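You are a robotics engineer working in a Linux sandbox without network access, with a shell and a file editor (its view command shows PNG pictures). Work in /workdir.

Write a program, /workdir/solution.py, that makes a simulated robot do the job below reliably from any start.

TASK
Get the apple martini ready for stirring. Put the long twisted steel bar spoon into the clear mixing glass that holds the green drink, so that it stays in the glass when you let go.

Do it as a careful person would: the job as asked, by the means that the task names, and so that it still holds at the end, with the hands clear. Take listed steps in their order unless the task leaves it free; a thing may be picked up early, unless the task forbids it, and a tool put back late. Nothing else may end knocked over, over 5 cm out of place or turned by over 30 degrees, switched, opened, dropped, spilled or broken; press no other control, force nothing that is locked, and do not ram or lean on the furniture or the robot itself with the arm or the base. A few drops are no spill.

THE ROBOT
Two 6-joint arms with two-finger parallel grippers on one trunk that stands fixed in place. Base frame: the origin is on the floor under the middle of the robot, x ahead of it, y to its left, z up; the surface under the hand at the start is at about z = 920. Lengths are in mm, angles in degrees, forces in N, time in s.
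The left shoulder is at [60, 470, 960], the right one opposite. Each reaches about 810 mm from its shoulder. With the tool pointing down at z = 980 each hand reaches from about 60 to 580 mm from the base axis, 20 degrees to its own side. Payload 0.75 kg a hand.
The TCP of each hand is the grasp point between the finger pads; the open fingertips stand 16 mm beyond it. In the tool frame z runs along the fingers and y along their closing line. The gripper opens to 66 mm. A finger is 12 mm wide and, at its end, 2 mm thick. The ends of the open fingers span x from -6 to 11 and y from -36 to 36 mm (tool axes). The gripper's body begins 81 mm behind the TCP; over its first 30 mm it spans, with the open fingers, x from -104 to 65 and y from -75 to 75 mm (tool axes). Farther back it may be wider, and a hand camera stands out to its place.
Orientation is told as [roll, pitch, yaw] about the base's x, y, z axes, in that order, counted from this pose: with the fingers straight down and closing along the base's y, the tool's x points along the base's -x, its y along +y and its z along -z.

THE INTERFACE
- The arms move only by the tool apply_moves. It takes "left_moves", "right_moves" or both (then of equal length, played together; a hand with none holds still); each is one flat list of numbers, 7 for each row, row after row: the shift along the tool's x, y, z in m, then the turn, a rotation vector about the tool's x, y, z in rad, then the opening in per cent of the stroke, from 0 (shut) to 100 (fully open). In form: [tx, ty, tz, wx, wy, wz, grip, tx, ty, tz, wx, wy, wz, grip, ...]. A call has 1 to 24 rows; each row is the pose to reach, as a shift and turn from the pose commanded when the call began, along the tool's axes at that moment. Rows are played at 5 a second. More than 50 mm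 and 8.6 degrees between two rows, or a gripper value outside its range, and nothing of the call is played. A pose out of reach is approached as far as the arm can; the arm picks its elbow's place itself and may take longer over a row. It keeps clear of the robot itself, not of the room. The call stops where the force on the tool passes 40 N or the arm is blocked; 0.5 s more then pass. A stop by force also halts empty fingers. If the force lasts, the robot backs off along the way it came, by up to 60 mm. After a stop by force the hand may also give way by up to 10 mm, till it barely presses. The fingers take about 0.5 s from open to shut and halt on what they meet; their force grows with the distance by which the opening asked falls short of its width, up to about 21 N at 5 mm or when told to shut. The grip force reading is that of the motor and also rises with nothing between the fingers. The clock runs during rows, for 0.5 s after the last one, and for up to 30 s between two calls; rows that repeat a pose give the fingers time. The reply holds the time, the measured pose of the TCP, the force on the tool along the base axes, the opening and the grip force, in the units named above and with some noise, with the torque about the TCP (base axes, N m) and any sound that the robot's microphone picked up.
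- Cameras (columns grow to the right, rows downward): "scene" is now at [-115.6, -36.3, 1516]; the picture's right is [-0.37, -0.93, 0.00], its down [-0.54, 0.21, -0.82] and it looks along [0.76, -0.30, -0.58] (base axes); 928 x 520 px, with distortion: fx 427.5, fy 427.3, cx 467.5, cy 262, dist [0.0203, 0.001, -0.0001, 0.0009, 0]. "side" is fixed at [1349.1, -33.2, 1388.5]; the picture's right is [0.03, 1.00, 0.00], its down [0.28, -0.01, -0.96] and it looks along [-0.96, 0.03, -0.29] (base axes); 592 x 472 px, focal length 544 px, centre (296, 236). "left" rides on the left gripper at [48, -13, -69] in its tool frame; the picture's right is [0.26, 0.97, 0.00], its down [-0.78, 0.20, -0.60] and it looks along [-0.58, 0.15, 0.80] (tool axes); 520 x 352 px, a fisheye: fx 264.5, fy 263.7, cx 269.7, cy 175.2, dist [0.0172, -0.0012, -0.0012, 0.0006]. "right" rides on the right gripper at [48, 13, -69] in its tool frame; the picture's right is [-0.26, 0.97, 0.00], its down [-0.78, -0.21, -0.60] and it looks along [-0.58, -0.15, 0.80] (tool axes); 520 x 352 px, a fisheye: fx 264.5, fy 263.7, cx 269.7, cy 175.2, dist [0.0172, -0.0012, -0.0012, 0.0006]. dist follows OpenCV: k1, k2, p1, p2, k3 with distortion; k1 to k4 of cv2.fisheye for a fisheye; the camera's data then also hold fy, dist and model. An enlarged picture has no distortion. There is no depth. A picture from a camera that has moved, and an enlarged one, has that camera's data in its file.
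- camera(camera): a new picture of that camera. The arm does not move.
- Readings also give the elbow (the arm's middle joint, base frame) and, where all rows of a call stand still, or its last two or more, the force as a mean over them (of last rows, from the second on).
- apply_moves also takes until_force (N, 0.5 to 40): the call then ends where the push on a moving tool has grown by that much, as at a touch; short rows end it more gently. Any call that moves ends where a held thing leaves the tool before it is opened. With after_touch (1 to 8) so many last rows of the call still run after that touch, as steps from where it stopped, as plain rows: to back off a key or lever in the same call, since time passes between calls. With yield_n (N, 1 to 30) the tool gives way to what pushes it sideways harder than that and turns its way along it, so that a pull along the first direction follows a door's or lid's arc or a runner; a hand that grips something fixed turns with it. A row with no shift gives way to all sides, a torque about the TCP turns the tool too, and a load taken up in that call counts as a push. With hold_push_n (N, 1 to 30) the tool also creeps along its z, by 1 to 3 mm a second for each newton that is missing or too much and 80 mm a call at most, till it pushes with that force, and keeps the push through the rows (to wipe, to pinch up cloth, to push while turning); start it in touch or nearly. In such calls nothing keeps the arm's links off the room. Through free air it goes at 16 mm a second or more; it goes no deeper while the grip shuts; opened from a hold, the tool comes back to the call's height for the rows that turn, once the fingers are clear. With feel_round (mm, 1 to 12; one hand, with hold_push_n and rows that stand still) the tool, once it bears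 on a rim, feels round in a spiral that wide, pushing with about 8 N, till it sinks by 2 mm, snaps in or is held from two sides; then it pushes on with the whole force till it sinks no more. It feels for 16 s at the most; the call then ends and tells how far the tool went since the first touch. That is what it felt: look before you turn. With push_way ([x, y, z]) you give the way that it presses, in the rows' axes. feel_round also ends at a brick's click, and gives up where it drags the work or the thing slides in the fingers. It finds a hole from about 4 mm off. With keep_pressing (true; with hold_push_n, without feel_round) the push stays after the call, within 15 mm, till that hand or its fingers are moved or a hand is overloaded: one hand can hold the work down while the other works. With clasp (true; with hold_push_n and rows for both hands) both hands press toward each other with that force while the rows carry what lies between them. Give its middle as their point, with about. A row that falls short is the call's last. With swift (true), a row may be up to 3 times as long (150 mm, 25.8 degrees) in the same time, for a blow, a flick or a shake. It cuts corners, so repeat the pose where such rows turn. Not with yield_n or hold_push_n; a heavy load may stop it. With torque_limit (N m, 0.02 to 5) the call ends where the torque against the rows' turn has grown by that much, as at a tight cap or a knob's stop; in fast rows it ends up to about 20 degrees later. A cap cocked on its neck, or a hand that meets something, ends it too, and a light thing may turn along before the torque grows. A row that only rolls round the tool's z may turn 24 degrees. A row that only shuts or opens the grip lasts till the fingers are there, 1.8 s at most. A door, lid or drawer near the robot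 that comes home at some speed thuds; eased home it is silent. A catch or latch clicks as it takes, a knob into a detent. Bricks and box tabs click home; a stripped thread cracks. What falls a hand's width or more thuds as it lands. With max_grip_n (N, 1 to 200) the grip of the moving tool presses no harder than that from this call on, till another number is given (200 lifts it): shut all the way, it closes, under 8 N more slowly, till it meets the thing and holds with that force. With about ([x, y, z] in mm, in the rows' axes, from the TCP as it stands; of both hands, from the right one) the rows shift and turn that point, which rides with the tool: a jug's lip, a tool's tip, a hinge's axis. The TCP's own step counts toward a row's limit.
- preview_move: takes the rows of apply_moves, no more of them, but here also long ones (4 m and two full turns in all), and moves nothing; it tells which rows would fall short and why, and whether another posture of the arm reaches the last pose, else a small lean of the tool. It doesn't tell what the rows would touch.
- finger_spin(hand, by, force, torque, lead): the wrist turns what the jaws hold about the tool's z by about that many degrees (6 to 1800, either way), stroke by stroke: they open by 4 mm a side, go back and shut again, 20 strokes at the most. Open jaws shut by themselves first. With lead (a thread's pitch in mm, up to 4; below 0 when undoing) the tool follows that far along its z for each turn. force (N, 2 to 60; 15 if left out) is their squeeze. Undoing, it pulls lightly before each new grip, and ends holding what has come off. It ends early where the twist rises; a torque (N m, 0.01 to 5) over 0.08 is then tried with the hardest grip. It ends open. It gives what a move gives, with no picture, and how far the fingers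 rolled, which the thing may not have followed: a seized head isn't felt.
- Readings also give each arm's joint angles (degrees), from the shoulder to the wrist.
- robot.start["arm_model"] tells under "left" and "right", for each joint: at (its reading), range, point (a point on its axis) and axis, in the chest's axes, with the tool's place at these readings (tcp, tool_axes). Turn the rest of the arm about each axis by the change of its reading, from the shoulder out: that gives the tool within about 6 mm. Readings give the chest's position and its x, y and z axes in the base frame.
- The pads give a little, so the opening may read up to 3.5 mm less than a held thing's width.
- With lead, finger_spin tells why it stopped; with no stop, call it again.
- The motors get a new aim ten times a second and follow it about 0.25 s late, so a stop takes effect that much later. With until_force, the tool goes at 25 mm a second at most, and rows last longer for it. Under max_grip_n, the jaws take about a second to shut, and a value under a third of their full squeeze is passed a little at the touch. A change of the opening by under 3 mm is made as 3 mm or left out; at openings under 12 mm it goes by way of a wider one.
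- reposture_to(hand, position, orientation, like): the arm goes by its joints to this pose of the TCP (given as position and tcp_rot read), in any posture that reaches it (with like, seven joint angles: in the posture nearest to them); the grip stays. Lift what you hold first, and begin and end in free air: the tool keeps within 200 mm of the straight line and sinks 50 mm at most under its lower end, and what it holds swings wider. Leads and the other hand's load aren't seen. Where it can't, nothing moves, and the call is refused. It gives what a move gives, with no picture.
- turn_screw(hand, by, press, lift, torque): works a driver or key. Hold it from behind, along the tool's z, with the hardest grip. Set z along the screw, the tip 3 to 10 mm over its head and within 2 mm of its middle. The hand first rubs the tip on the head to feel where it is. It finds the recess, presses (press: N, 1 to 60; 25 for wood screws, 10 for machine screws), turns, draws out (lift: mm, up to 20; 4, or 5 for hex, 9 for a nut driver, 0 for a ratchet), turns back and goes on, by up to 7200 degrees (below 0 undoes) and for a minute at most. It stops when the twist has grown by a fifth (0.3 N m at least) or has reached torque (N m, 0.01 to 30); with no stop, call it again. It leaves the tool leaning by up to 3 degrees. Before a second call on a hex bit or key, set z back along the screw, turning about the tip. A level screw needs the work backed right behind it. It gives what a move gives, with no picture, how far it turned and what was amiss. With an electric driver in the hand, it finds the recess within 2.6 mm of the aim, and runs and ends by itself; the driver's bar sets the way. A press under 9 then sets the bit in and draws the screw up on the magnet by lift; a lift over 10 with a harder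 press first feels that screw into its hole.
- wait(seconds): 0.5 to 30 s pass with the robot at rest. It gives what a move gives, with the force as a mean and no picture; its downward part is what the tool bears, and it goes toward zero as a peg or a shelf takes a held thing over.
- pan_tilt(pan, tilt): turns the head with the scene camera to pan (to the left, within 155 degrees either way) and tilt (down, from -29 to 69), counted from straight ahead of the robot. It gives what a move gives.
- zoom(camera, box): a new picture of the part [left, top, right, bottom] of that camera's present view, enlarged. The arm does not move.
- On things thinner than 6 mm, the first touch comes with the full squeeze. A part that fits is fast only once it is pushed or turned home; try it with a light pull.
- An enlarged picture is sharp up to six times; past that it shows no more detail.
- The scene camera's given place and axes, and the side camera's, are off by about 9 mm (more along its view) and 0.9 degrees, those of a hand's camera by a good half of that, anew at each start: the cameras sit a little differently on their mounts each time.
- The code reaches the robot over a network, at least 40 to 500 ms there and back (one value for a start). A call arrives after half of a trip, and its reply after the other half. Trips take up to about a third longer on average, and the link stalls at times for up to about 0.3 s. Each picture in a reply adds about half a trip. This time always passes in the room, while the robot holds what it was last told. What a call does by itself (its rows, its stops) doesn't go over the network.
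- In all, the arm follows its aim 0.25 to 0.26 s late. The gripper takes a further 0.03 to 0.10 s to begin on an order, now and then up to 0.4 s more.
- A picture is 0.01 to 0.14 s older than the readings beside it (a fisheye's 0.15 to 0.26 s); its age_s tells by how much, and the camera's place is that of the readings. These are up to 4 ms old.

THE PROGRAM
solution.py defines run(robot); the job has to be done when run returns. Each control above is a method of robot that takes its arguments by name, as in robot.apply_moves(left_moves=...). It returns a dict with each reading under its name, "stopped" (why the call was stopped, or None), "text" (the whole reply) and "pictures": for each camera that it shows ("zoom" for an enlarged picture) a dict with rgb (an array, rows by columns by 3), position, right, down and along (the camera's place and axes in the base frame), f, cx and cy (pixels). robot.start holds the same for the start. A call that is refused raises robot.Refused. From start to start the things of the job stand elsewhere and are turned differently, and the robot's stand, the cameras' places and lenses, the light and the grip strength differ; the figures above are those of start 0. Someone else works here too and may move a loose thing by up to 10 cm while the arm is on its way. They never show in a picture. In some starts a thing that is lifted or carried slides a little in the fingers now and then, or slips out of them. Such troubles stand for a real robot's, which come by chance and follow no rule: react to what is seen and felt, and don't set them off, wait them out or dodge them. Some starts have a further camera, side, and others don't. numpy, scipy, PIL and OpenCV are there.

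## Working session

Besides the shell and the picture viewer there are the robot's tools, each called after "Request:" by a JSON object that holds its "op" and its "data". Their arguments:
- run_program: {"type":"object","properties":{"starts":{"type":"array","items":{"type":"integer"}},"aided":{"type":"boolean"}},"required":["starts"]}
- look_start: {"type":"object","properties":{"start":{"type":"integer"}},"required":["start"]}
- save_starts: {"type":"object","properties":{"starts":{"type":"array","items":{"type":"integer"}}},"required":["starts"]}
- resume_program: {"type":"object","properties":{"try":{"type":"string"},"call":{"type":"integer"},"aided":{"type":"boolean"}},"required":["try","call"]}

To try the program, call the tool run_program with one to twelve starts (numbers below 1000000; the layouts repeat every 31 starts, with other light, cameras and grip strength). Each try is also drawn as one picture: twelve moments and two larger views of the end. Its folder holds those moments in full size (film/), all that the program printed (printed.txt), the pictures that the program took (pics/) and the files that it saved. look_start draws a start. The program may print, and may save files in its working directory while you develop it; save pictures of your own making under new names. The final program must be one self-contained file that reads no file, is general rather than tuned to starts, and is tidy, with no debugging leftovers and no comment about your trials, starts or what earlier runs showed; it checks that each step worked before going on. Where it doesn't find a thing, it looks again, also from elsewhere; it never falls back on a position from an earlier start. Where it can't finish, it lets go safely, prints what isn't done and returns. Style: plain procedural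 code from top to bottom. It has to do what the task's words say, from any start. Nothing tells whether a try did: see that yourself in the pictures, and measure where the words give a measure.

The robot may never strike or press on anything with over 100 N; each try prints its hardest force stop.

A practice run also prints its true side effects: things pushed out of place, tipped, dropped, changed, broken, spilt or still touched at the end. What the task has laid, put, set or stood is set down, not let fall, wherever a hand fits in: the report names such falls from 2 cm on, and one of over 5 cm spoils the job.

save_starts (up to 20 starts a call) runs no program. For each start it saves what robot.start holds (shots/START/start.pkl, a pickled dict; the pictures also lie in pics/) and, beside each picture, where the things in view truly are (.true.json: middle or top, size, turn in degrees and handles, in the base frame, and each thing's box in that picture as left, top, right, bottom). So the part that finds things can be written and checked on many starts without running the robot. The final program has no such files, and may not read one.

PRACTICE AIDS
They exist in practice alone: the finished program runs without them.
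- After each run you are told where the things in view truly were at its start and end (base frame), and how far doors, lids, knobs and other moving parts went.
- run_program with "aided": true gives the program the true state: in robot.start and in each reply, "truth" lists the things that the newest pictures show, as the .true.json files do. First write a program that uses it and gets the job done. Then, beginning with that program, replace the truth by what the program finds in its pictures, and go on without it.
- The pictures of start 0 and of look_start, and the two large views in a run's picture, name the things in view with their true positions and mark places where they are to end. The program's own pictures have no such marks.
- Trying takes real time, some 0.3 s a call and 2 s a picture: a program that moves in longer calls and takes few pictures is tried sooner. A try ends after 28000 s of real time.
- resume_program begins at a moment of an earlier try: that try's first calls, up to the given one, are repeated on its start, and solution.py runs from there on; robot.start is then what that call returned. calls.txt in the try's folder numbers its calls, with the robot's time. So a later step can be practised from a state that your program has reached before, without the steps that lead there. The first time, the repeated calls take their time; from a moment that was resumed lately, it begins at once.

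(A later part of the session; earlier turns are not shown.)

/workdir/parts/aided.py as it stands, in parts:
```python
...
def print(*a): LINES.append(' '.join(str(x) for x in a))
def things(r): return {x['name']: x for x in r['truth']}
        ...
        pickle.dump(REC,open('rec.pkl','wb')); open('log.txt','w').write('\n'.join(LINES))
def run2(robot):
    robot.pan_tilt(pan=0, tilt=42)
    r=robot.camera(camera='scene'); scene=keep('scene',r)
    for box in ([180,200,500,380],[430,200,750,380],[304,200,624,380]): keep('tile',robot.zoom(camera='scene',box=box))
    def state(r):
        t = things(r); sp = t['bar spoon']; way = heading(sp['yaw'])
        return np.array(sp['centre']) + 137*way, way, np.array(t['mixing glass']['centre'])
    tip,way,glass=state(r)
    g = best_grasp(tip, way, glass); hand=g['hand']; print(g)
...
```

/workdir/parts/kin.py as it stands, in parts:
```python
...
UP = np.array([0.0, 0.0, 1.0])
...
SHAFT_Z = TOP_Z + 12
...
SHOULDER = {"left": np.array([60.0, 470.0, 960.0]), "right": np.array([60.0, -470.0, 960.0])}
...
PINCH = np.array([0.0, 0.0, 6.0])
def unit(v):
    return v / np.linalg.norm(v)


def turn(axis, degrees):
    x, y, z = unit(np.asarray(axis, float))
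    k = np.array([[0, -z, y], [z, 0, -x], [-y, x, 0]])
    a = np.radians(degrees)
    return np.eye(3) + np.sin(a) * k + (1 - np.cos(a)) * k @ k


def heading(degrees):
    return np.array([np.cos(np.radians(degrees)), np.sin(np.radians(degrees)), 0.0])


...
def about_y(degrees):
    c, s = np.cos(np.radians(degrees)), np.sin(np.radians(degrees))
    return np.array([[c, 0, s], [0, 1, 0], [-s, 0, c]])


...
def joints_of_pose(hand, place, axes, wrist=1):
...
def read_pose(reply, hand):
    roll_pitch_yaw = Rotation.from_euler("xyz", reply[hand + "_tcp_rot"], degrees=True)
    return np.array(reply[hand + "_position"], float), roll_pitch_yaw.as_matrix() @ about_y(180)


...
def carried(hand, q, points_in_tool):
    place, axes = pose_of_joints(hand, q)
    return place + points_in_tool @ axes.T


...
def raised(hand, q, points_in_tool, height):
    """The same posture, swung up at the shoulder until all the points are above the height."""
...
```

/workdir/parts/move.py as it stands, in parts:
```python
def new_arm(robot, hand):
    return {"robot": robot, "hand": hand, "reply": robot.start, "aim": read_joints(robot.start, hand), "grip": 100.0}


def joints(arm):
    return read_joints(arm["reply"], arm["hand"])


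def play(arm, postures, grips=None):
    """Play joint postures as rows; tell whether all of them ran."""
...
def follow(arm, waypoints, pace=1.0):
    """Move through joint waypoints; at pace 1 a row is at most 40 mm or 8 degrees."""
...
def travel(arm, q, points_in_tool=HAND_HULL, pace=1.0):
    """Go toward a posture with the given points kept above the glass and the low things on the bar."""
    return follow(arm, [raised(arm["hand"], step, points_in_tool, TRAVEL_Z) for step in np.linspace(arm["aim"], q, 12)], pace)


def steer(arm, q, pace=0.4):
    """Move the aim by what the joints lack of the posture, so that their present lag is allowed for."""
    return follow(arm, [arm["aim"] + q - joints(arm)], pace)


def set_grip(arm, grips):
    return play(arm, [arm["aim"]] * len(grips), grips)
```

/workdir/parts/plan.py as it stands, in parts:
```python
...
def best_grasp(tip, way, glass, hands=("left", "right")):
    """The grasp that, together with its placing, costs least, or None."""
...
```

```bash
cd /workdir; for s in 2 4 8 11 18; do echo "== $s"; grep -E "^(over|near|shut|lift|hover|entry|in |open|A move|\{'cost.*hand)" -A0 runs/006_start$s/log.txt | grep -v '^--' | sed -E 's/ q=\[[^]]*\]//; s/ dq=\[[^]]*\]//; s/ F=\[[^]]*\]//' | cut -c1-170 | head -9; done; grep -A1 -E "^(hover|entry)" runs/006_start2/log.txt | grep predicted; echo; for s in 1 6 12 13 17 22 27; do echo "== $s"; grep -A1 -E "^(lift|entry)" runs/006_start$s/log.txt | grep -v '^--'| sed -E 's/ t=.* o=/ o=/' | paste - - | cut -c1-200; done
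```

```text
== 2
{'cost': np.float64(1.2919897603688182), 'hand': 'right', 'q': array([40.3, 46.1, 42.1, 10.7, 96.4, 35.5]), 'length': 180, 'angle': 80, 'roll': -6, 'gap': np.float64(38.5
over    t=8.5 p=[ 448.3  -93.2 1007.4] o=66.0 gf=0.0 [[405.0, -95.0, 932.0], -175.0, 0, [918.0, 946.0]]
near    t=12.2 p=[450.4 -92.5 961. ] o=38.0 gf=0.1 [[405.0, -95.0, 932.0], -175.0, 0, [918.0, 946.0]]
shut    t=19.7 p=[451.4 -92.4 934. ] o=3.0 gf=28.1 [[405.0, -90.0, 932.0], -175.0, 0, [918.0, 946.0]]
lift    t=21.7 p=[450.5 -93.5 983.9] o=3.0 gf=28.0 [[405.0, -91.0, 980.0], -175.0, 6, [955.0, 1005.0]]
hover   t=26.8 p=[ 439.8   35.2 1285.2] o=3.0 gf=28.0 [[461.0, 70.0, 1266.0], 55.0, 89, [1179.0, 1353.0]]
entry   t=32.3 p=[ 460.2   62.8 1241.7] o=3.0 gf=28.2 [[481.0, 96.0, 1220.0], 55.0, 89, [1129.0, 1312.0]]
in      t=35.2 p=[ 473.9   83.1 1128.9] o=3.0 gf=28.1 [[492.0, 113.0, 1099.0], 56.0, 89, [990.0, 1208.0]]
open    t=43.7 p=[ 478.6   87.5 1094.4] o=40.0 gf=0.1 [[564.0, 108.0, 932.0], 79.0, 0, [918.0, 946.0]]
== 4
{'cost': np.float64(1.366538050888762), 'hand': 'left', 'q': array([-45.8,  40.9,  51.7, -11. ,  91.3, -39.1]), 'length': 180, 'angle': 80, 'roll': 6, 'gap': np.float64(3
over    t=9.6 p=[ 401.1   66.2 1009. ] o=66.0 gf=0.0 [[357.0, 69.0, 932.0], 174.0, 0, [918.0, 946.0]]
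near    t=13.6 p=[401.1  65.3 959.6] o=38.0 gf=0.1 [[390.0, 134.0, 932.0], 173.0, 0, [918.0, 946.0]]
shut    t=21.0 p=[402.3  69.2 934.6] o=0.0 gf=19.4 [[390.0, 134.0, 932.0], 173.0, 0, [918.0, 946.0]]
lift    t=22.8 p=[401.4  65.4 980.3] o=0.0 gf=19.2 [[390.0, 134.0, 932.0], 173.0, 0, [918.0, 946.0]]
hover   t=28.3 p=[ 414.8  -62.4 1278.3] o=0.0 gf=18.8 [[390.0, 134.0, 932.0], 173.0, 0, [918.0, 946.0]]
entry   t=34.3 p=[ 433.5  -90.6 1243.4] o=0.0 gf=18.8 [[390.0, 134.0, 932.0], 173.0, 0, [918.0, 946.0]]
in      t=37.4 p=[ 446.2 -110.2 1134.2] o=0.0 gf=18.9 [[390.0, 134.0, 932.0], 173.0, 0, [918.0, 946.0]]
open    t=45.7 p=[ 449.7 -116.9 1095.6] o=39.3 gf=0.0 [[390.0, 134.0, 932.0], 173.0, 0, [918.0, 946.0]]
== 8
{'cost': np.float64(7.444852995335874), 'hand': 'left', 'q': array([ -52.2,   37.7,   59.2,    0.6,   62.6, -119.8]), 'length': 180, 'angle': 80, 'roll': 18, 'gap': np.fl
over    t=10.2 p=[ 427.5    0.5 1004.6] o=66.0 gf=0.0 [[414.0, -44.0, 932.0], -111.0, 0, [918.0, 946.0]]
near    t=14.0 p=[428.8  -2.6 961. ] o=38.1 gf=0.1 [[414.0, -44.0, 932.0], -111.0, 0, [918.0, 946.0]]
shut    t=19.3 p=[428.9  -2.6 941. ] o=2.9 gf=33.4 [[413.0, -43.0, 932.0], -115.0, 1, [918.0, 946.0]]
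lift    t=21.4 p=[428.2  -0.9 996.8] o=2.9 gf=33.3 [[419.0, -44.0, 973.0], -108.0, 19, [925.0, 1021.0]]
A move stopped early: stopped in row 5 (left hand): the held thing left the tool; the commanded pose is now the measured one
hover   t=23.7 p=[ 419.9    8.3 1087. ] o=0.0 gf=25.6 [[427.0, -22.0, 932.0], -104.0, 0, [918.0, 946.0]]
entry   t=39.5 p=[ 571.8   34.2 1257.1] o=0.0 gf=25.7 [[426.0, -22.0, 932.0], -104.0, 0, [918.0, 946.0]]
in      t=42.5 p=[ 592.5   18.5 1141.9] o=0.0 gf=25.3 [[426.0, -22.0, 932.0], -104.0, 0, [918.0, 946.0]]
== 11
{'cost': 0.075, 'hand': 'right', 'q': array([ 23.1,  29.3,  71.8,   9.5,  75.2, 110.9]), 'length': 180, 'angle': 80, 'roll': 0, 'gap': np.float64(128.90731024680395)}
over    t=9.6 p=[ 512.6 -242.9 1009.9] o=66.1 gf=0.0 [[514.0, -198.0, 932.0], 90.0, 0, [918.0, 946.0]]
near    t=13.6 p=[ 514.5 -241.9  960.9] o=38.0 gf=0.1 [[492.0, -274.0, 932.0], 89.0, 0, [918.0, 946.0]]
shut    t=19.9 p=[ 513.5 -242.9  936.9] o=0.0 gf=23.6 [[491.0, -274.0, 932.0], 90.0, 0, [918.0, 946.0]]
lift    t=21.8 p=[ 512.6 -243.5  984.1] o=0.0 gf=23.4 [[491.0, -274.0, 932.0], 90.0, 0, [918.0, 946.0]]
hover   t=30.2 p=[ 354.8  -58.5 1271.8] o=0.0 gf=23.2 [[491.0, -274.0, 932.0], 90.0, 0, [918.0, 946.0]]
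entry   t=36.0 p=[ 372.9  -31.1 1243.8] o=0.0 gf=23.4 [[491.0, -274.0, 932.0], 90.0, 0, [918.0, 946.0]]
in      t=38.9 p=[ 390.9   -6.3 1134.9] o=0.0 gf=23.5 [[491.0, -274.0, 932.0], 90.0, 0, [918.0, 946.0]]
open    t=46.0 p=[ 397.    -2.6 1105.8] o=40.0 gf=0.2 [[491.0, -274.0, 932.0], 90.0, 0, [918.0, 946.0]]
== 18
{'cost': np.float64(7.095434726306099), 'hand': 'right', 'q': array([30.3, 46.9, 41.8, 13. , 78.8, 43.2]), 'length': 180, 'angle': 90, 'roll': -18, 'gap': np.float64(82.4
over    t=12.6 p=[ 556.8 -129.6 1007.3] o=66.1 gf=0.1 [[513.0, -116.0, 932.0], 166.0, 0, [918.0, 946.0]]
over    t=20.4 p=[ 515.9 -137.3 1007.1] o=66.1 gf=0.1 [[461.0, -121.0, 932.0], 166.0, 0, [918.0, 946.0]]
near    t=22.1 p=[ 518.1 -134.3  963.9] o=38.1 gf=0.1 [[461.0, -121.0, 932.0], 166.0, 0, [918.0, 946.0]]
shut    t=29.2 p=[ 517.  -136.1  939.1] o=2.8 gf=33.0 [[461.0, -121.0, 932.0], 167.0, 0, [918.0, 946.0]]
A move stopped early: stopped in row 7 (right hand): the held thing left the tool; the commanded pose is now the measured one
lift    t=32.2 p=[ 516.7 -135.4  993.5] o=0.0 gf=25.6 [[472.0, -121.0, 932.0], 166.0, 0, [918.0, 946.0]]
hover   t=39.4 p=[ 443.4   26.4 1313.4] o=0.0 gf=25.5 [[472.0, -121.0, 932.0], 166.0, 0, [918.0, 946.0]]
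entry   t=47.3 p=[ 465.3   55.7 1270.7] o=0.0 gf=26.0 [[472.0, -121.0, 932.0], 166.0, 0, [918.0, 946.0]]
    predicted middle [ 442.2   37.9 1240.9] yaw -120 tilt 87 tip [ 438.6   31.6 1104.1]
    predicted middle [ 461.6   63.8 1197.3] yaw -120 tilt 84 tip [ 454.9   52.5 1060.9]

== 1
lift    o=3.0 gf=32.8 [[328.0, 130.0, 976.0], -82.0, 5, [952.0, 1000.0]]	    predicted middle [331.7 131.8 969.7] yaw -82 tilt -4 tip [351.   -3.5 979.1]
entry   o=3.0 gf=33.0 [[435.0, -122.0, 1204.0], -10.0, 102, [1070.0, 1338.0]]	    predicted middle [ 435.4 -122.3 1189.7] yaw 17 tilt 71 tip [ 477.9 -109.6 1060.1]
== 6
lift    o=2.9 gf=32.9 [[426.0, 190.0, 976.0], -77.0, 5, [955.0, 998.0]]	    predicted middle [426.8 192.  977.6] yaw -75 tilt -4 tip [462.7  60.2 987.4]
entry   o=2.9 gf=33.3 [[544.0, 90.0, 1203.0], 78.0, 88, [1065.0, 1340.0]]	    predicted middle [ 551.7  103.8 1199.8] yaw 137 tilt 85 tip [ 543.5  111.5 1063.3]
== 12
lift    o=3.0 gf=33.5 [[552.0, 151.0, 987.0], -177.0, 5, [962.0, 1012.0]]	    predicted middle [552.3 152.1 987.1] yaw -176 tilt 4 tip [416.  142.1 977.2]
entry   o=3.0 gf=33.1 [[405.0, 96.0, 1189.0], -81.0, 109, [1058.0, 1320.0]]	    predicted middle [ 407.9   97.8 1187.9] yaw -84 tilt 63 tip [ 414.7   37.1 1065.3]
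== 13
lift    o=3.1 gf=25.5 [[380.0, -319.0, 968.0], 75.0, 6, [948.0, 988.0]]	    predicted middle [ 379.8 -319.8  968.1] yaw 74 tilt -3 tip [ 416.8 -188.1  974.9]
entry   o=3.1 gf=26.0 [[498.0, -139.0, 1196.0], -127.0, 85, [1059.0, 1334.0]]	    predicted middle [ 500.1 -140.4 1203.2] yaw -143 tilt 87 tip [ 494.3 -144.8 1066.4]
== 17
lift    o=3.0 gf=32.9 [[536.0, -205.0, 972.0], -172.0, 23, [945.0, 999.0]]	    predicted middle [ 536.2 -197.4  974.2] yaw -171 tilt 4 tip [ 401.1 -218.1  964.4]
entry   o=3.0 gf=32.4 [[475.0, -22.0, 1175.0], 13.0, 105, [1043.0, 1308.0]]	    predicted middle [ 444.1  -10.3 1188.1] yaw 10 tilt 64 tip [ 502.6   -0.5 1064.6]
== 22
lift    o=2.9 gf=32.8 [[450.0, 164.0, 976.0], -83.0, 6, [955.0, 997.0]]	    predicted middle [453.2 166.4 976.1] yaw -79 tilt -4 tip [479.3  32.1 984.5]
entry   o=2.9 gf=32.9 [[503.0, -79.0, 1199.0], 28.0, 96, [1066.0, 1333.0]]	    predicted middle [ 509.7  -72.5 1195.8] yaw 33 tilt 75 tip [ 539.9  -52.6 1063.7]
== 27
lift    o=3.0 gf=33.3 [[259.0, -93.0, 973.0], -83.0, 6, [948.0, 999.0]]	    predicted middle [259.1 -92.9 970.2] yaw -82 tilt 4 tip [ 277.9 -228.2  960. ]
entry   o=3.0 gf=32.5 [[481.0, -10.0, 1202.0], -149.0, 84, [1064.0, 1339.0]]	    predicted middle [ 474.1   -3.6 1198.9] yaw -124 tilt 85 tip [ 467.1  -14.  1062.5]
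```

```bash
cd /workdir; python3 - <<'E'
s=open('parts/aided.py').read()
head=s[:s.index('def run2')]
open('parts/exphead.py','w').write(head)
E
cat > parts/exp1.py <<'E'
def state(r):
    t = things(r); sp = t['bar spoon']; way = heading(sp['yaw'])
    return np.array(sp['centre']) + 137*way, way, np.array(t['mixing glass']['centre'])
def run2(robot):
    robot.pan_tilt(pan=0, tilt=42); r=robot.camera(camera='scene')
    tip,way,glass=state(r); g=best_grasp(tip,way,glass); hand=g['hand']; arm=new_arm(robot,hand); arm['reply']=robot.wait(seconds=.5)
    sg=np.sign(np.cross(way,unit((tip-SHOULDER[hand])*[1,1,0]))[2])
    for length,angle,roll in ((180,80,6),(180,80,6),(180,90,18),(180,90,0),(210,90,6),(180,105,0),(180,65,6),(160,90,0),(235,95,6)):
        tip,way,glass=state(arm['reply'])
        axes = turn(way, sg*roll) @ np.column_stack([way, np.cross(way, UP), -UP]) @ about_y(90 - angle)
        q = joints_of_pose(hand, tip - length * way - axes @ PINCH, axes)
        if q is None: print(length,angle,roll,'unreachable'); continue
        arm['grip']=50; travel(arm,q); follow(arm,[raised(hand,q,PINCH,SHAFT_Z+60)],0.6); steer(arm,raised(hand,q,PINCH,SHAFT_Z+18))
        if np.linalg.norm(state(arm['reply'])[0]-tip)>3: print('moved'); arm['reply']=robot.wait(seconds=2); continue
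        for i in range(10):
            z0=carried(hand,joints(arm),PINCH)[2]
            follow(arm,[arm['aim']+[0,.5,0,0,0,0]])
            if z0-carried(hand,joints(arm),PINCH)[2]<1.5: break
        zc=read_pose(arm['reply'],hand)[0][2]
        play(arm,[arm['aim']+[0,k*roll/180,0,0,0,0] for k in range(6)],[35,22,12,0,0,0])
        zs=read_pose(arm['reply'],hand)[0][2]; low=arm['aim']; out=[]
        def note():
            sp=things(arm['reply'])['bar spoon']; p,r=read_pose(arm['reply'],hand); u=r@about_y(angle)[:,2]
            el=np.degrees(np.arcsin(np.clip((np.diff(sp['foot_top_z'])[0])/275.3,-1,1)))-5.5
            out.append(f"(pred {np.degrees(np.arcsin(-u[2])):.0f} |el| {el:.0f} tilt {sp['tilt']} dz {sp['centre'][2]-(p+r@PINCH+(length-137)*u)[2]:.0f} o {arm['reply'][hand+'_opening']})")
        follow(arm,[low-[0,8,0,0,0,0]],0.4); note()
        arm['reply']=robot.wait(seconds=4); note()
        follow(arm,[low-[0,18,0,0,0,0]],0.8); note()
        print(length,angle,roll,f'touch {zc:.0f} shut {zs:.0f}',*out)
        follow(arm,[low-[0,.6,0,0,0,0]],0.5); set_grip(arm,[20,40,50,50]); follow(arm,[low-[0,12,0,0,0,0]],0.6)
E
cat parts/kin.py parts/cam.py parts/plan.py parts/move.py parts/exphead.py parts/exp1.py > solution.py
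```

```text
(no output)
```

Request:
{"op": "run_program", "data": {"starts": [5,2,8,22], "aided": true}}

```text
start 5: the program ran to its end; ended at 225 s after 131 calls; force stops 0; side effects: none; picture: runs/007_start5/film.png
truly, at the start (base frame, mm): bar spoon middle [435.0, 101.0, 932.0], turned -133.0 degrees; mixing glass middle [519.0, -86.0, 985.0], turned -165.0 degrees; ice tongs middle [658.0, -465.0, 931.0], turned -87.0 degrees
truly, at the end (base frame, mm): bar spoon middle [435.0, 184.0, 932.0], turned -120.0 degrees; mixing glass middle [519.0, -86.0, 985.0], turned -165.0 degrees; measuring teaspoon middle [649.0, 185.0, 923.0], turned -81.0 degrees; measuring jug middle [720.0, 373.0, 974.0], turned -78.0 degrees; measuring tablespoon middle [732.0, 176.0, 925.0], turned -86.0 degrees; single shot measure middle [835.0, 175.0, 933.0], turned -100.0 degrees; ice tongs middle [658.0, -465.0, 931.0], turned -87.0 degrees

start 2: the program ran to its end; ended at 216 s after 127 calls; force stops 0; side effects: none; picture: runs/007_start2/film.png
truly, at the start (base frame, mm): bar spoon middle [405.0, -95.0, 932.0], turned -175.0 degrees; mixing glass middle [456.0, 59.0, 985.0], turned -176.0 degrees; ice tongs middle [608.0, -415.0, 931.0], turned -87.0 degrees; measuring jug middle [670.0, 423.0, 974.0], turned -78.0 degrees
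truly, at the end (base frame, mm): bar spoon middle [387.0, -119.0, 932.0], turned 179.0 degrees; mixing glass middle [456.0, 59.0, 985.0], turned -176.0 degrees; ice tongs middle [608.0, -415.0, 931.0], turned -87.0 degrees; cocktail strainer middle [744.0, -288.0, 927.0], turned -82.0 degrees; measuring teaspoon middle [599.0, 235.0, 923.0], turned -81.0 degrees; measuring tablespoon middle [682.0, 226.0, 925.0], turned -86.0 degrees; measuring jug middle [670.0, 423.0, 974.0], turned -78.0 degrees; double shot measure middle [900.0, 0.0, 958.0], turned -90.0 degrees

start 8: the program ran to its end; ended at 107 s after 58 calls; force stops 0; side effects: none; picture: runs/007_start8/film.png
truly, at the start (base frame, mm): bar spoon middle [414.0, -44.0, 932.0], turned -111.0 degrees; mixing glass middle [571.0, 35.0, 985.0], turned 36.0 degrees; ice tongs middle [658.0, -415.0, 931.0], turned -87.0 degrees
truly, at the end (base frame, mm): bar spoon middle [400.0, -42.0, 926.0], turned -128.0 degrees; mixing glass middle [571.0, 35.0, 985.0], turned 36.0 degrees; measuring teaspoon middle [649.0, 235.0, 923.0], turned -81.0 degrees; measuring tablespoon middle [732.0, 226.0, 925.0], turned -86.0 degrees; ice tongs middle [658.0, -415.0, 931.0], turned -87.0 degrees

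start 22: the program ran to its end; ended at 234 s after 137 calls; force stops 0; side effects: none; picture: runs/007_start22/film.png
truly, at the start (base frame, mm): bar spoon middle [452.0, 165.0, 932.0], turned -79.0 degrees; mixing glass middle [538.0, -58.0, 985.0], turned 82.0 degrees; ice tongs middle [608.0, -415.0, 931.0], turned -87.0 degrees; measuring jug middle [670.0, 423.0, 974.0], turned -78.0 degrees
truly, at the end (base frame, mm): bar spoon middle [427.0, 162.0, 926.0], turned -117.0 degrees; mixing glass middle [538.0, -58.0, 985.0], turned 82.0 degrees; measuring teaspoon middle [599.0, 235.0, 923.0], turned -81.0 degrees; measuring tablespoon middle [682.0, 226.0, 925.0], turned -86.0 degrees; measuring jug middle [670.0, 423.0, 974.0], turned -78.0 degrees; single shot measure middle [785.0, 225.0, 933.0], turned -100.0 degrees; ice tongs middle [608.0, -415.0, 931.0], turned -87.0 degrees
```

```bash
cd /workdir; for s in 5 2 8 22; do echo == $s; cut -c1-200 runs/007_start$s/log.txt; echo; done
```

```text
== 5
moved
A move stopped early: stopped in row 1 (left hand): the held thing left the tool; the commanded pose is now the measured one
180 80 6 touch 937 shut 935 (pred 1 |el| 4 tilt 10 dz -31 o 0.0) (pred 1 |el| 0 tilt 0 dz -38 o 0.0) (pred 1 |el| 0 tilt 0 dz -39 o 0.0)
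180 90 18 touch 941 shut 936 (pred 1 |el| 1 tilt 5 dz 1 o 2.9) (pred 1 |el| 2 tilt 5 dz 2 o 2.9) (pred 3 |el| 4 tilt 15 dz 1 o 2.9)
180 90 0 touch 942 shut 940 (pred 1 |el| 2 tilt 6 dz -2 o 2.9) (pred 1 |el| 2 tilt 6 dz -2 o 2.9) (pred 2 |el| 4 tilt 16 dz -2 o 2.9)
210 90 6 touch 937 shut 936 (pred 1 |el| 10 tilt 10 dz -6 o 1.3) (pred 1 |el| 10 tilt 10 dz -6 o 1.3) (pred 3 |el| 12 tilt 16 dz -6 o 1.1)
180 105 0 touch 939 shut 939 (pred -0 |el| 1 tilt 6 dz -1 o 2.9) (pred -0 |el| 1 tilt 6 dz -1 o 2.9) (pred -1 |el| 5 tilt 16 dz -5 o 2.9)
180 65 6 touch 934 shut 932 (pred 1 |el| 5 tilt 7 dz 3 o 2.9) (pred 1 |el| 5 tilt 7 dz 3 o 2.9) (pred 3 |el| 8 tilt 17 dz 2 o 2.9)
160 90 0 touch 936 shut 936 (pred -0 |el| 1 tilt 5 dz 2 o 2.9) (pred -0 |el| 1 tilt 5 dz 2 o 2.9) (pred -0 |el| 1 tilt 14 dz 2 o 2.9)
235 95 6 touch 938 shut 937 (pred 0 |el| 2 tilt 8 dz 2 o 1.1) (pred 0 |el| 2 tilt 9 dz 2 o 1.1) (pred 1 |el| 4 tilt 18 dz 1 o 1.1)

== 2
moved
180 80 6 touch 937 shut 934 (pred 4 |el| 5 tilt 6 dz 5 o 3.0) (pred 4 |el| 5 tilt 6 dz 4 o 3.0) (pred 13 |el| 18 tilt 19 dz 3 o 3.0)
180 90 18 touch 937 shut 932 (pred 4 |el| 5 tilt 5 dz 7 o 3.0) (pred 4 |el| 5 tilt 5 dz 7 o 3.0) (pred 12 |el| 14 tilt 15 dz 8 o 3.0)
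180 90 0 touch 954 shut 952 (pred 6 |el| 0 tilt 0 dz -61 o 0.0) (pred 6 |el| 0 tilt 0 dz -62 o 0.0) (pred 14 |el| 0 tilt 0 dz -141 o 0.0)
210 90 6 touch 936 shut 933 (pred 4 |el| 6 tilt 6 dz 8 o 1.0) (pred 4 |el| 6 tilt 6 dz 7 o 1.0) (pred 13 |el| 15 tilt 17 dz 9 o 1.0)
180 105 0 touch 937 shut 936 (pred 3 |el| 4 tilt 5 dz 2 o 3.0) (pred 4 |el| 4 tilt 6 dz 3 o 3.0) (pred 11 |el| 12 tilt 16 dz 4 o 3.0)
180 65 6 touch 937 shut 934 (pred 4 |el| 5 tilt 6 dz 3 o 3.0) (pred 4 |el| 5 tilt 6 dz 4 o 3.0) (pred 12 |el| 14 tilt 15 dz 6 o 3.0)
160 90 0 touch 935 shut 935 (pred 3 |el| 4 tilt 5 dz 5 o 3.0) (pred 4 |el| 5 tilt 5 dz 5 o 3.0) (pred 11 |el| 12 tilt 15 dz 7 o 3.0)
235 95 6 touch 937 shut 934 (pred 4 |el| 6 tilt 8 dz 6 o 1.0) (pred 4 |el| 6 tilt 8 dz 6 o 1.0) (pred 12 |el| 29 tilt 29 dz -18 o 1.2)

== 8
180 80 6 touch 941 shut 939 (pred -2 |el| 2 tilt 4 dz -3 o 2.9) (pred -3 |el| 2 tilt 4 dz -3 o 2.9) (pred -7 |el| 3 tilt 13 dz -8 o 2.9)
180 80 6 touch 940 shut 939 (pred -2 |el| 2 tilt 7 dz -2 o 2.9) (pred -2 |el| 2 tilt 7 dz -3 o 2.9) (pred -6 |el| 6 tilt 17 dz -4 o 2.9)
180 90 18 touch 944 shut 941 (pred -2 |el| 1 tilt 4 dz -4 o 2.9) (pred -2 |el| 1 tilt 4 dz -4 o 2.9) (pred -6 |el| 50 tilt 105 dz -59 o 3.1)
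180 90 0 unreachable
210 90 6 unreachable
180 105 0 unreachable
180 65 6 touch 941 shut 939 (pred -1 |el| 3 tilt 175 dz -9 o 2.9) (pred -1 |el| 3 tilt 175 dz -10 o 2.9) (pred -3 |el| 5 tilt 166 dz -13 o 2.9)
160 90 0 unreachable
235 95 6 unreachable

== 22
180 80 6 touch 940 shut 938 (pred -4 |el| 15 tilt 15 dz -19 o 3.5) (pred -4 |el| 14 tilt 15 dz -19 o 2.9) (pred -11 |el| 7 tilt 7 dz -19 o 2.9)
180 80 6 touch 940 shut 938 (pred -3 |el| 3 tilt 4 dz 1 o 2.9) (pred -3 |el| 3 tilt 5 dz 0 o 2.9) (pred -10 |el| 48 tilt 69 dz -38 o 3.5)
180 90 18 touch 940 shut 935 (pred -4 |el| 0 tilt 178 dz -4 o 2.9) (pred -4 |el| 0 tilt 177 dz -4 o 2.9) (pred -11 |el| 7 tilt 168 dz -4 o 2.9)
180 90 0 touch 938 shut 937 (pred -3 |el| 1 tilt 176 dz -5 o 2.9) (pred -3 |el| 1 tilt 176 dz -5 o 2.9) (pred -8 |el| 6 tilt 166 dz -5 o 2.9)
210 90 6 touch 939 shut 937 (pred -2 |el| 1 tilt 177 dz -5 o 2.9) (pred -3 |el| 1 tilt 177 dz -5 o 2.9) (pred -7 |el| 40 tilt 137 dz -54 o 3.5)
180 105 0 touch 937 shut 936 (pred -3 |el| 9 tilt 171 dz -15 o 2.9) (pred -3 |el| 9 tilt 171 dz -15 o 2.9) (pred -8 |el| 4 tilt 173 dz -14 o 2.9)
180 65 6 touch 944 shut 942 (pred -1 |el| 3 tilt 173 dz -11 o 2.9) (pred -1 |el| 3 tilt 173 dz -11 o 2.9) (pred -3 |el| 6 tilt 163 dz -14 o 2.9)
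160 90 0 touch 946 shut 943 (pred -2 |el| 2 tilt 176 dz -12 o 2.9) (pred -2 |el| 2 tilt 176 dz -11 o 2.9) (pred -6 |el| 2 tilt 167 dz -11 o 2.9)
235 95 6 touch 938 shut 936 (pred -1 |el| 3 tilt 175 dz -5 o 2.9) (pred -1 |el| 3 tilt 175 dz -5 o 2.9) (pred -2 |el| 3 tilt 166 dz -6 o 2.9)
```

```bash
cd /workdir; cat > parts/exp1.py <<'E'
def state(r):
    t = things(r); sp = t['bar spoon']; way = heading(sp['yaw'])
    return np.array(sp['centre']) + 137*way, way, np.array(t['mixing glass']['centre'])
def run2(robot):
    robot.pan_tilt(pan=0, tilt=42); r=robot.camera(camera='scene')
    tip,way,glass=state(r); g=best_grasp(tip,way,glass); hand=g['hand']; arm=new_arm(robot,hand); arm['reply']=robot.wait(seconds=.5)
    for length,angle,pace in ((180,80,.25),(180,80,1),(180,80,.25),(180,80,1),(150,70,1),(150,70,.25),(180,80,.25),(180,80,1)):
        tip,way,glass=state(arm['reply'])
        axes = np.column_stack([way, np.cross(way, UP), -UP]) @ about_y(90 - angle)
        q = joints_of_pose(hand, tip - length * way - axes @ PINCH, axes)
        if q is None: print('unreachable'); continue
        arm['grip']=50; travel(arm,q); follow(arm,[raised(hand,q,PINCH,SHAFT_Z+60)],0.6); steer(arm,raised(hand,q,PINCH,SHAFT_Z+18))
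        for i in range(10):
            z0=carried(hand,joints(arm),PINCH)[2]
            follow(arm,[arm['aim']+[0,.7,0,0,0,0]])
            if z0-carried(hand,joints(arm),PINCH)[2]<1.5 and z0<SHAFT_Z+12: break
        if np.linalg.norm(state(arm['reply'])[0]-tip)>6: print('moved'); continue
        zc=read_pose(arm['reply'],hand)[0][2]
        set_grip(arm,[35,22,12,0,0,0])
        low=arm['aim']; out=[]
        def note():
            sp=things(arm['reply'])['bar spoon']; p,r=read_pose(arm['reply'],hand); u=r@about_y(angle)[:,2]
            el=np.degrees(np.arcsin(np.clip((np.diff(sp['foot_top_z'])[0])/275.3,-1,1)))-5.5
            d=r.T@(sp['centre']-(p+r@PINCH+(length-137)*u))
            out.append(f"({np.degrees(np.arcsin(-u[2])):.0f}/{el:.0f}/{sp['tilt']} d{d[0]:.0f},{d[2]:.0f} o{arm['reply'][hand+'_opening']})")
        note()
        follow(arm,[low-[0,10,0,0,0,0]],pace); note()
        follow(arm,[low-[0,20,0,0,0,0]],pace); note()
        follow(arm,[low-[0,10,0,0,0,0]],pace); note()
        print(length,pace,f'z{zc:.0f}',*out)
        follow(arm,[low-[0,1,0,0,0,0]],0.4); set_grip(arm,[20,40,50,50]); follow(arm,[low-[0,12,0,0,0,0]],0.6)
E
cat parts/kin.py parts/cam.py parts/plan.py parts/move.py parts/exphead.py parts/exp1.py > solution.py
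```

```text
(no output)
```

Request:
{"op": "run_program", "data": {"starts": [22,1,7,10,24,28,9,16], "aided": true}}

```text
start 22: the program ran to its end; ended at 170 s after 108 calls; force stops 0; side effects: none; picture: runs/008_start22/film.png
truly, at the start (base frame, mm): bar spoon middle [452.0, 165.0, 932.0], turned -79.0 degrees; mixing glass middle [538.0, -58.0, 985.0], turned 82.0 degrees; ice tongs middle [608.0, -415.0, 931.0], turned -87.0 degrees; measuring jug middle [670.0, 423.0, 974.0], turned -78.0 degrees
truly, at the end (base frame, mm): bar spoon middle [371.0, 106.0, 932.0], turned -108.0 degrees; mixing glass middle [538.0, -58.0, 985.0], turned 82.0 degrees; measuring teaspoon middle [599.0, 235.0, 923.0], turned -81.0 degrees; measuring tablespoon middle [682.0, 226.0, 925.0], turned -86.0 degrees; ice tongs middle [608.0, -415.0, 931.0], turned -87.0 degrees; measuring jug middle [670.0, 423.0, 974.0], turned -78.0 degrees; single shot measure middle [785.0, 225.0, 933.0], turned -100.0 degrees

start 1: the program ran to its end; ended at 190 s after 131 calls; force stops 0; side effects: none; picture: runs/008_start1/film.png
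truly, at the start (base frame, mm): bar spoon middle [330.0, 132.0, 932.0], turned -82.0 degrees; mixing glass middle [474.0, -115.0, 985.0], turned -47.0 degrees; ice tongs middle [558.0, -415.0, 931.0], turned -87.0 degrees; measuring jug middle [620.0, 423.0, 974.0], turned -78.0 degrees; measuring teaspoon middle [549.0, 235.0, 923.0], turned -81.0 degrees
truly, at the end (base frame, mm): bar spoon middle [310.0, 129.0, 932.0], turned -81.0 degrees; mixing glass middle [474.0, -115.0, 985.0], turned -47.0 degrees; measuring teaspoon middle [549.0, 235.0, 923.0], turned -81.0 degrees; measuring tablespoon middle [632.0, 226.0, 925.0], turned -86.0 degrees; ice tongs middle [558.0, -415.0, 931.0], turned -87.0 degrees; measuring jug middle [620.0, 423.0, 974.0], turned -78.0 degrees; single shot measure middle [735.0, 225.0, 933.0], turned -100.0 degrees

start 7: the program ran to its end; ended at 197 s after 128 calls; force stops 0; side effects: none; picture: runs/008_start7/film.png
truly, at the start (base frame, mm): bar spoon middle [429.0, 169.0, 932.0], turned -112.0 degrees; mixing glass middle [461.0, -88.0, 985.0], turned -120.0 degrees; ice tongs middle [558.0, -365.0, 931.0], turned -87.0 degrees; measuring jug middle [620.0, 473.0, 974.0], turned -78.0 degrees; measuring teaspoon middle [549.0, 285.0, 923.0], turned -81.0 degrees
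truly, at the end (base frame, mm): bar spoon middle [474.0, 188.0, 932.0], turned -57.0 degrees; mixing glass middle [461.0, -88.0, 985.0], turned -120.0 degrees; measuring teaspoon middle [549.0, 285.0, 923.0], turned -81.0 degrees; measuring tablespoon middle [632.0, 276.0, 925.0], turned -86.0 degrees; measuring jug middle [620.0, 473.0, 974.0], turned -78.0 degrees; single shot measure middle [735.0, 275.0, 933.0], turned -100.0 degrees; ice tongs middle [558.0, -365.0, 931.0], turned -87.0 degrees; double shot measure middle [850.0, 50.0, 958.0], turned -90.0 degrees

start 10: the program ran to its end; ended at 190 s after 123 calls; force stops 0; side effects: none; picture: runs/008_start10/film.png
truly, at the start (base frame, mm): bar spoon middle [360.0, -201.0, 932.0], turned 124.0 degrees; mixing glass middle [451.0, 35.0, 985.0], turned 59.0 degrees; ice tongs middle [558.0, -465.0, 931.0], turned -87.0 degrees; measuring jug middle [620.0, 373.0, 974.0], turned -78.0 degrees; lemon half middle [615.0, 676.0, 932.0], turned -90.0 degrees; lemon half middle [585.0, 727.0, 932.0], turned 50.0 degrees
truly, at the end (base frame, mm): bar spoon middle [300.0, -272.0, 932.0], turned 124.0 degrees; mixing glass middle [451.0, 35.0, 985.0], turned 59.0 degrees; ice tongs middle [558.0, -465.0, 931.0], turned -87.0 degrees; cocktail strainer middle [694.0, -338.0, 927.0], turned -82.0 degrees; measuring jug middle [620.0, 373.0, 974.0], turned -78.0 degrees; lemon half middle [615.0, 676.0, 932.0], turned -90.0 degrees; lemon half middle [585.0, 727.0, 932.0], turned 50.0 degrees

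start 24: the program ran to its end; ended at 218 s after 119 calls; force stops 0; side effects: none; picture: runs/008_start24/film.png
truly, at the start (base frame, mm): bar spoon middle [426.0, -180.0, 932.0], turned 130.0 degrees; mixing glass middle [444.0, 34.0, 985.0], turned 156.0 degrees; ice tongs middle [558.0, -465.0, 931.0], turned -87.0 degrees; measuring jug middle [620.0, 373.0, 974.0], turned -78.0 degrees; lemon half middle [615.0, 676.0, 932.0], turned -90.0 degrees; lemon half middle [585.0, 727.0, 932.0], turned 50.0 degrees
truly, at the end (base frame, mm): bar spoon middle [448.0, -193.0, 932.0], turned 120.0 degrees; mixing glass middle [444.0, 34.0, 985.0], turned 156.0 degrees; ice tongs middle [558.0, -465.0, 931.0], turned -87.0 degrees; cocktail strainer middle [694.0, -338.0, 927.0], turned -82.0 degrees; measuring jug middle [620.0, 373.0, 974.0], turned -78.0 degrees; measuring teaspoon middle [549.0, 185.0, 923.0], turned -81.0 degrees; double shot measure middle [850.0, -50.0, 958.0], turned -90.0 degrees; measuring tablespoon middle [632.0, 176.0, 925.0], turned -86.0 degrees; cocktail shaker middle [885.0, -365.0, 988.0], turned -90.0 degrees; shaker lid middle [885.0, -365.0, 1070.0], turned -90.0 degrees; lemon half middle [615.0, 676.0, 932.0], turned -90.0 degrees; lemon half middle [585.0, 727.0, 932.0], turned 50.0 degrees

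start 28: the program ran to its end; ended at 176 s after 118 calls; force stops 0; side effects: none; picture: runs/008_start28/film.png
truly, at the start (base frame, mm): bar spoon middle [378.0, -141.0, 932.0], turned 100.0 degrees; mixing glass middle [484.0, 78.0, 985.0], turned -72.0 degrees; ice tongs middle [608.0, -415.0, 931.0], turned -87.0 degrees; measuring jug middle [670.0, 423.0, 974.0], turned -78.0 degrees
truly, at the end (base frame, mm): bar spoon middle [354.0, -158.0, 929.0], turned 145.0 degrees; mixing glass middle [484.0, 78.0, 985.0], turned -72.0 degrees; ice tongs middle [608.0, -415.0, 931.0], turned -87.0 degrees; cocktail strainer middle [744.0, -288.0, 927.0], turned -82.0 degrees; measuring jug middle [670.0, 423.0, 974.0], turned -78.0 degrees

start 9: the program ran to its end; ended at 194 s after 130 calls; force stops 0; side effects: none; picture: runs/008_start9/film.png
truly, at the start (base frame, mm): bar spoon middle [323.0, 209.0, 932.0], turned -74.0 degrees; mixing glass middle [404.0, -58.0, 985.0], turned 89.0 degrees; ice tongs middle [608.0, -365.0, 931.0], turned -87.0 degrees; measuring jug middle [670.0, 473.0, 974.0], turned -78.0 degrees; measuring teaspoon middle [599.0, 285.0, 923.0], turned -81.0 degrees
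truly, at the end (base frame, mm): bar spoon middle [310.0, 206.0, 932.0], turned -81.0 degrees; mixing glass middle [404.0, -58.0, 985.0], turned 89.0 degrees; measuring teaspoon middle [599.0, 285.0, 923.0], turned -81.0 degrees; measuring tablespoon middle [682.0, 276.0, 925.0], turned -86.0 degrees; ice tongs middle [608.0, -365.0, 931.0], turned -87.0 degrees; measuring jug middle [670.0, 473.0, 974.0], turned -78.0 degrees

start 16: the program ran to its end; ended at 194 s after 135 calls; force stops 0; side effects: none; picture: runs/008_start16/film.png
truly, at the start (base frame, mm): bar spoon middle [366.0, -326.0, 932.0], turned 120.0 degrees; mixing glass middle [432.0, -48.0, 985.0], turned 171.0 degrees; measuring jug middle [620.0, 373.0, 974.0], turned -78.0 degrees; ice tongs middle [558.0, -465.0, 931.0], turned -87.0 degrees; lemon half middle [615.0, 675.0, 932.0], turned -90.0 degrees; lemon half middle [585.0, 727.0, 932.0], turned 50.0 degrees
truly, at the end (base frame, mm): bar spoon middle [379.0, -320.0, 932.0], turned 113.0 degrees; mixing glass middle [432.0, -48.0, 985.0], turned 171.0 degrees; ice tongs middle [558.0, -465.0, 931.0], turned -87.0 degrees; cocktail strainer middle [694.0, -339.0, 927.0], turned -82.0 degrees; measuring jug middle [620.0, 373.0, 974.0], turned -78.0 degrees; lemon half middle [615.0, 675.0, 932.0], turned -90.0 degrees; lemon half middle [585.0, 727.0, 932.0], turned 50.0 degrees
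```

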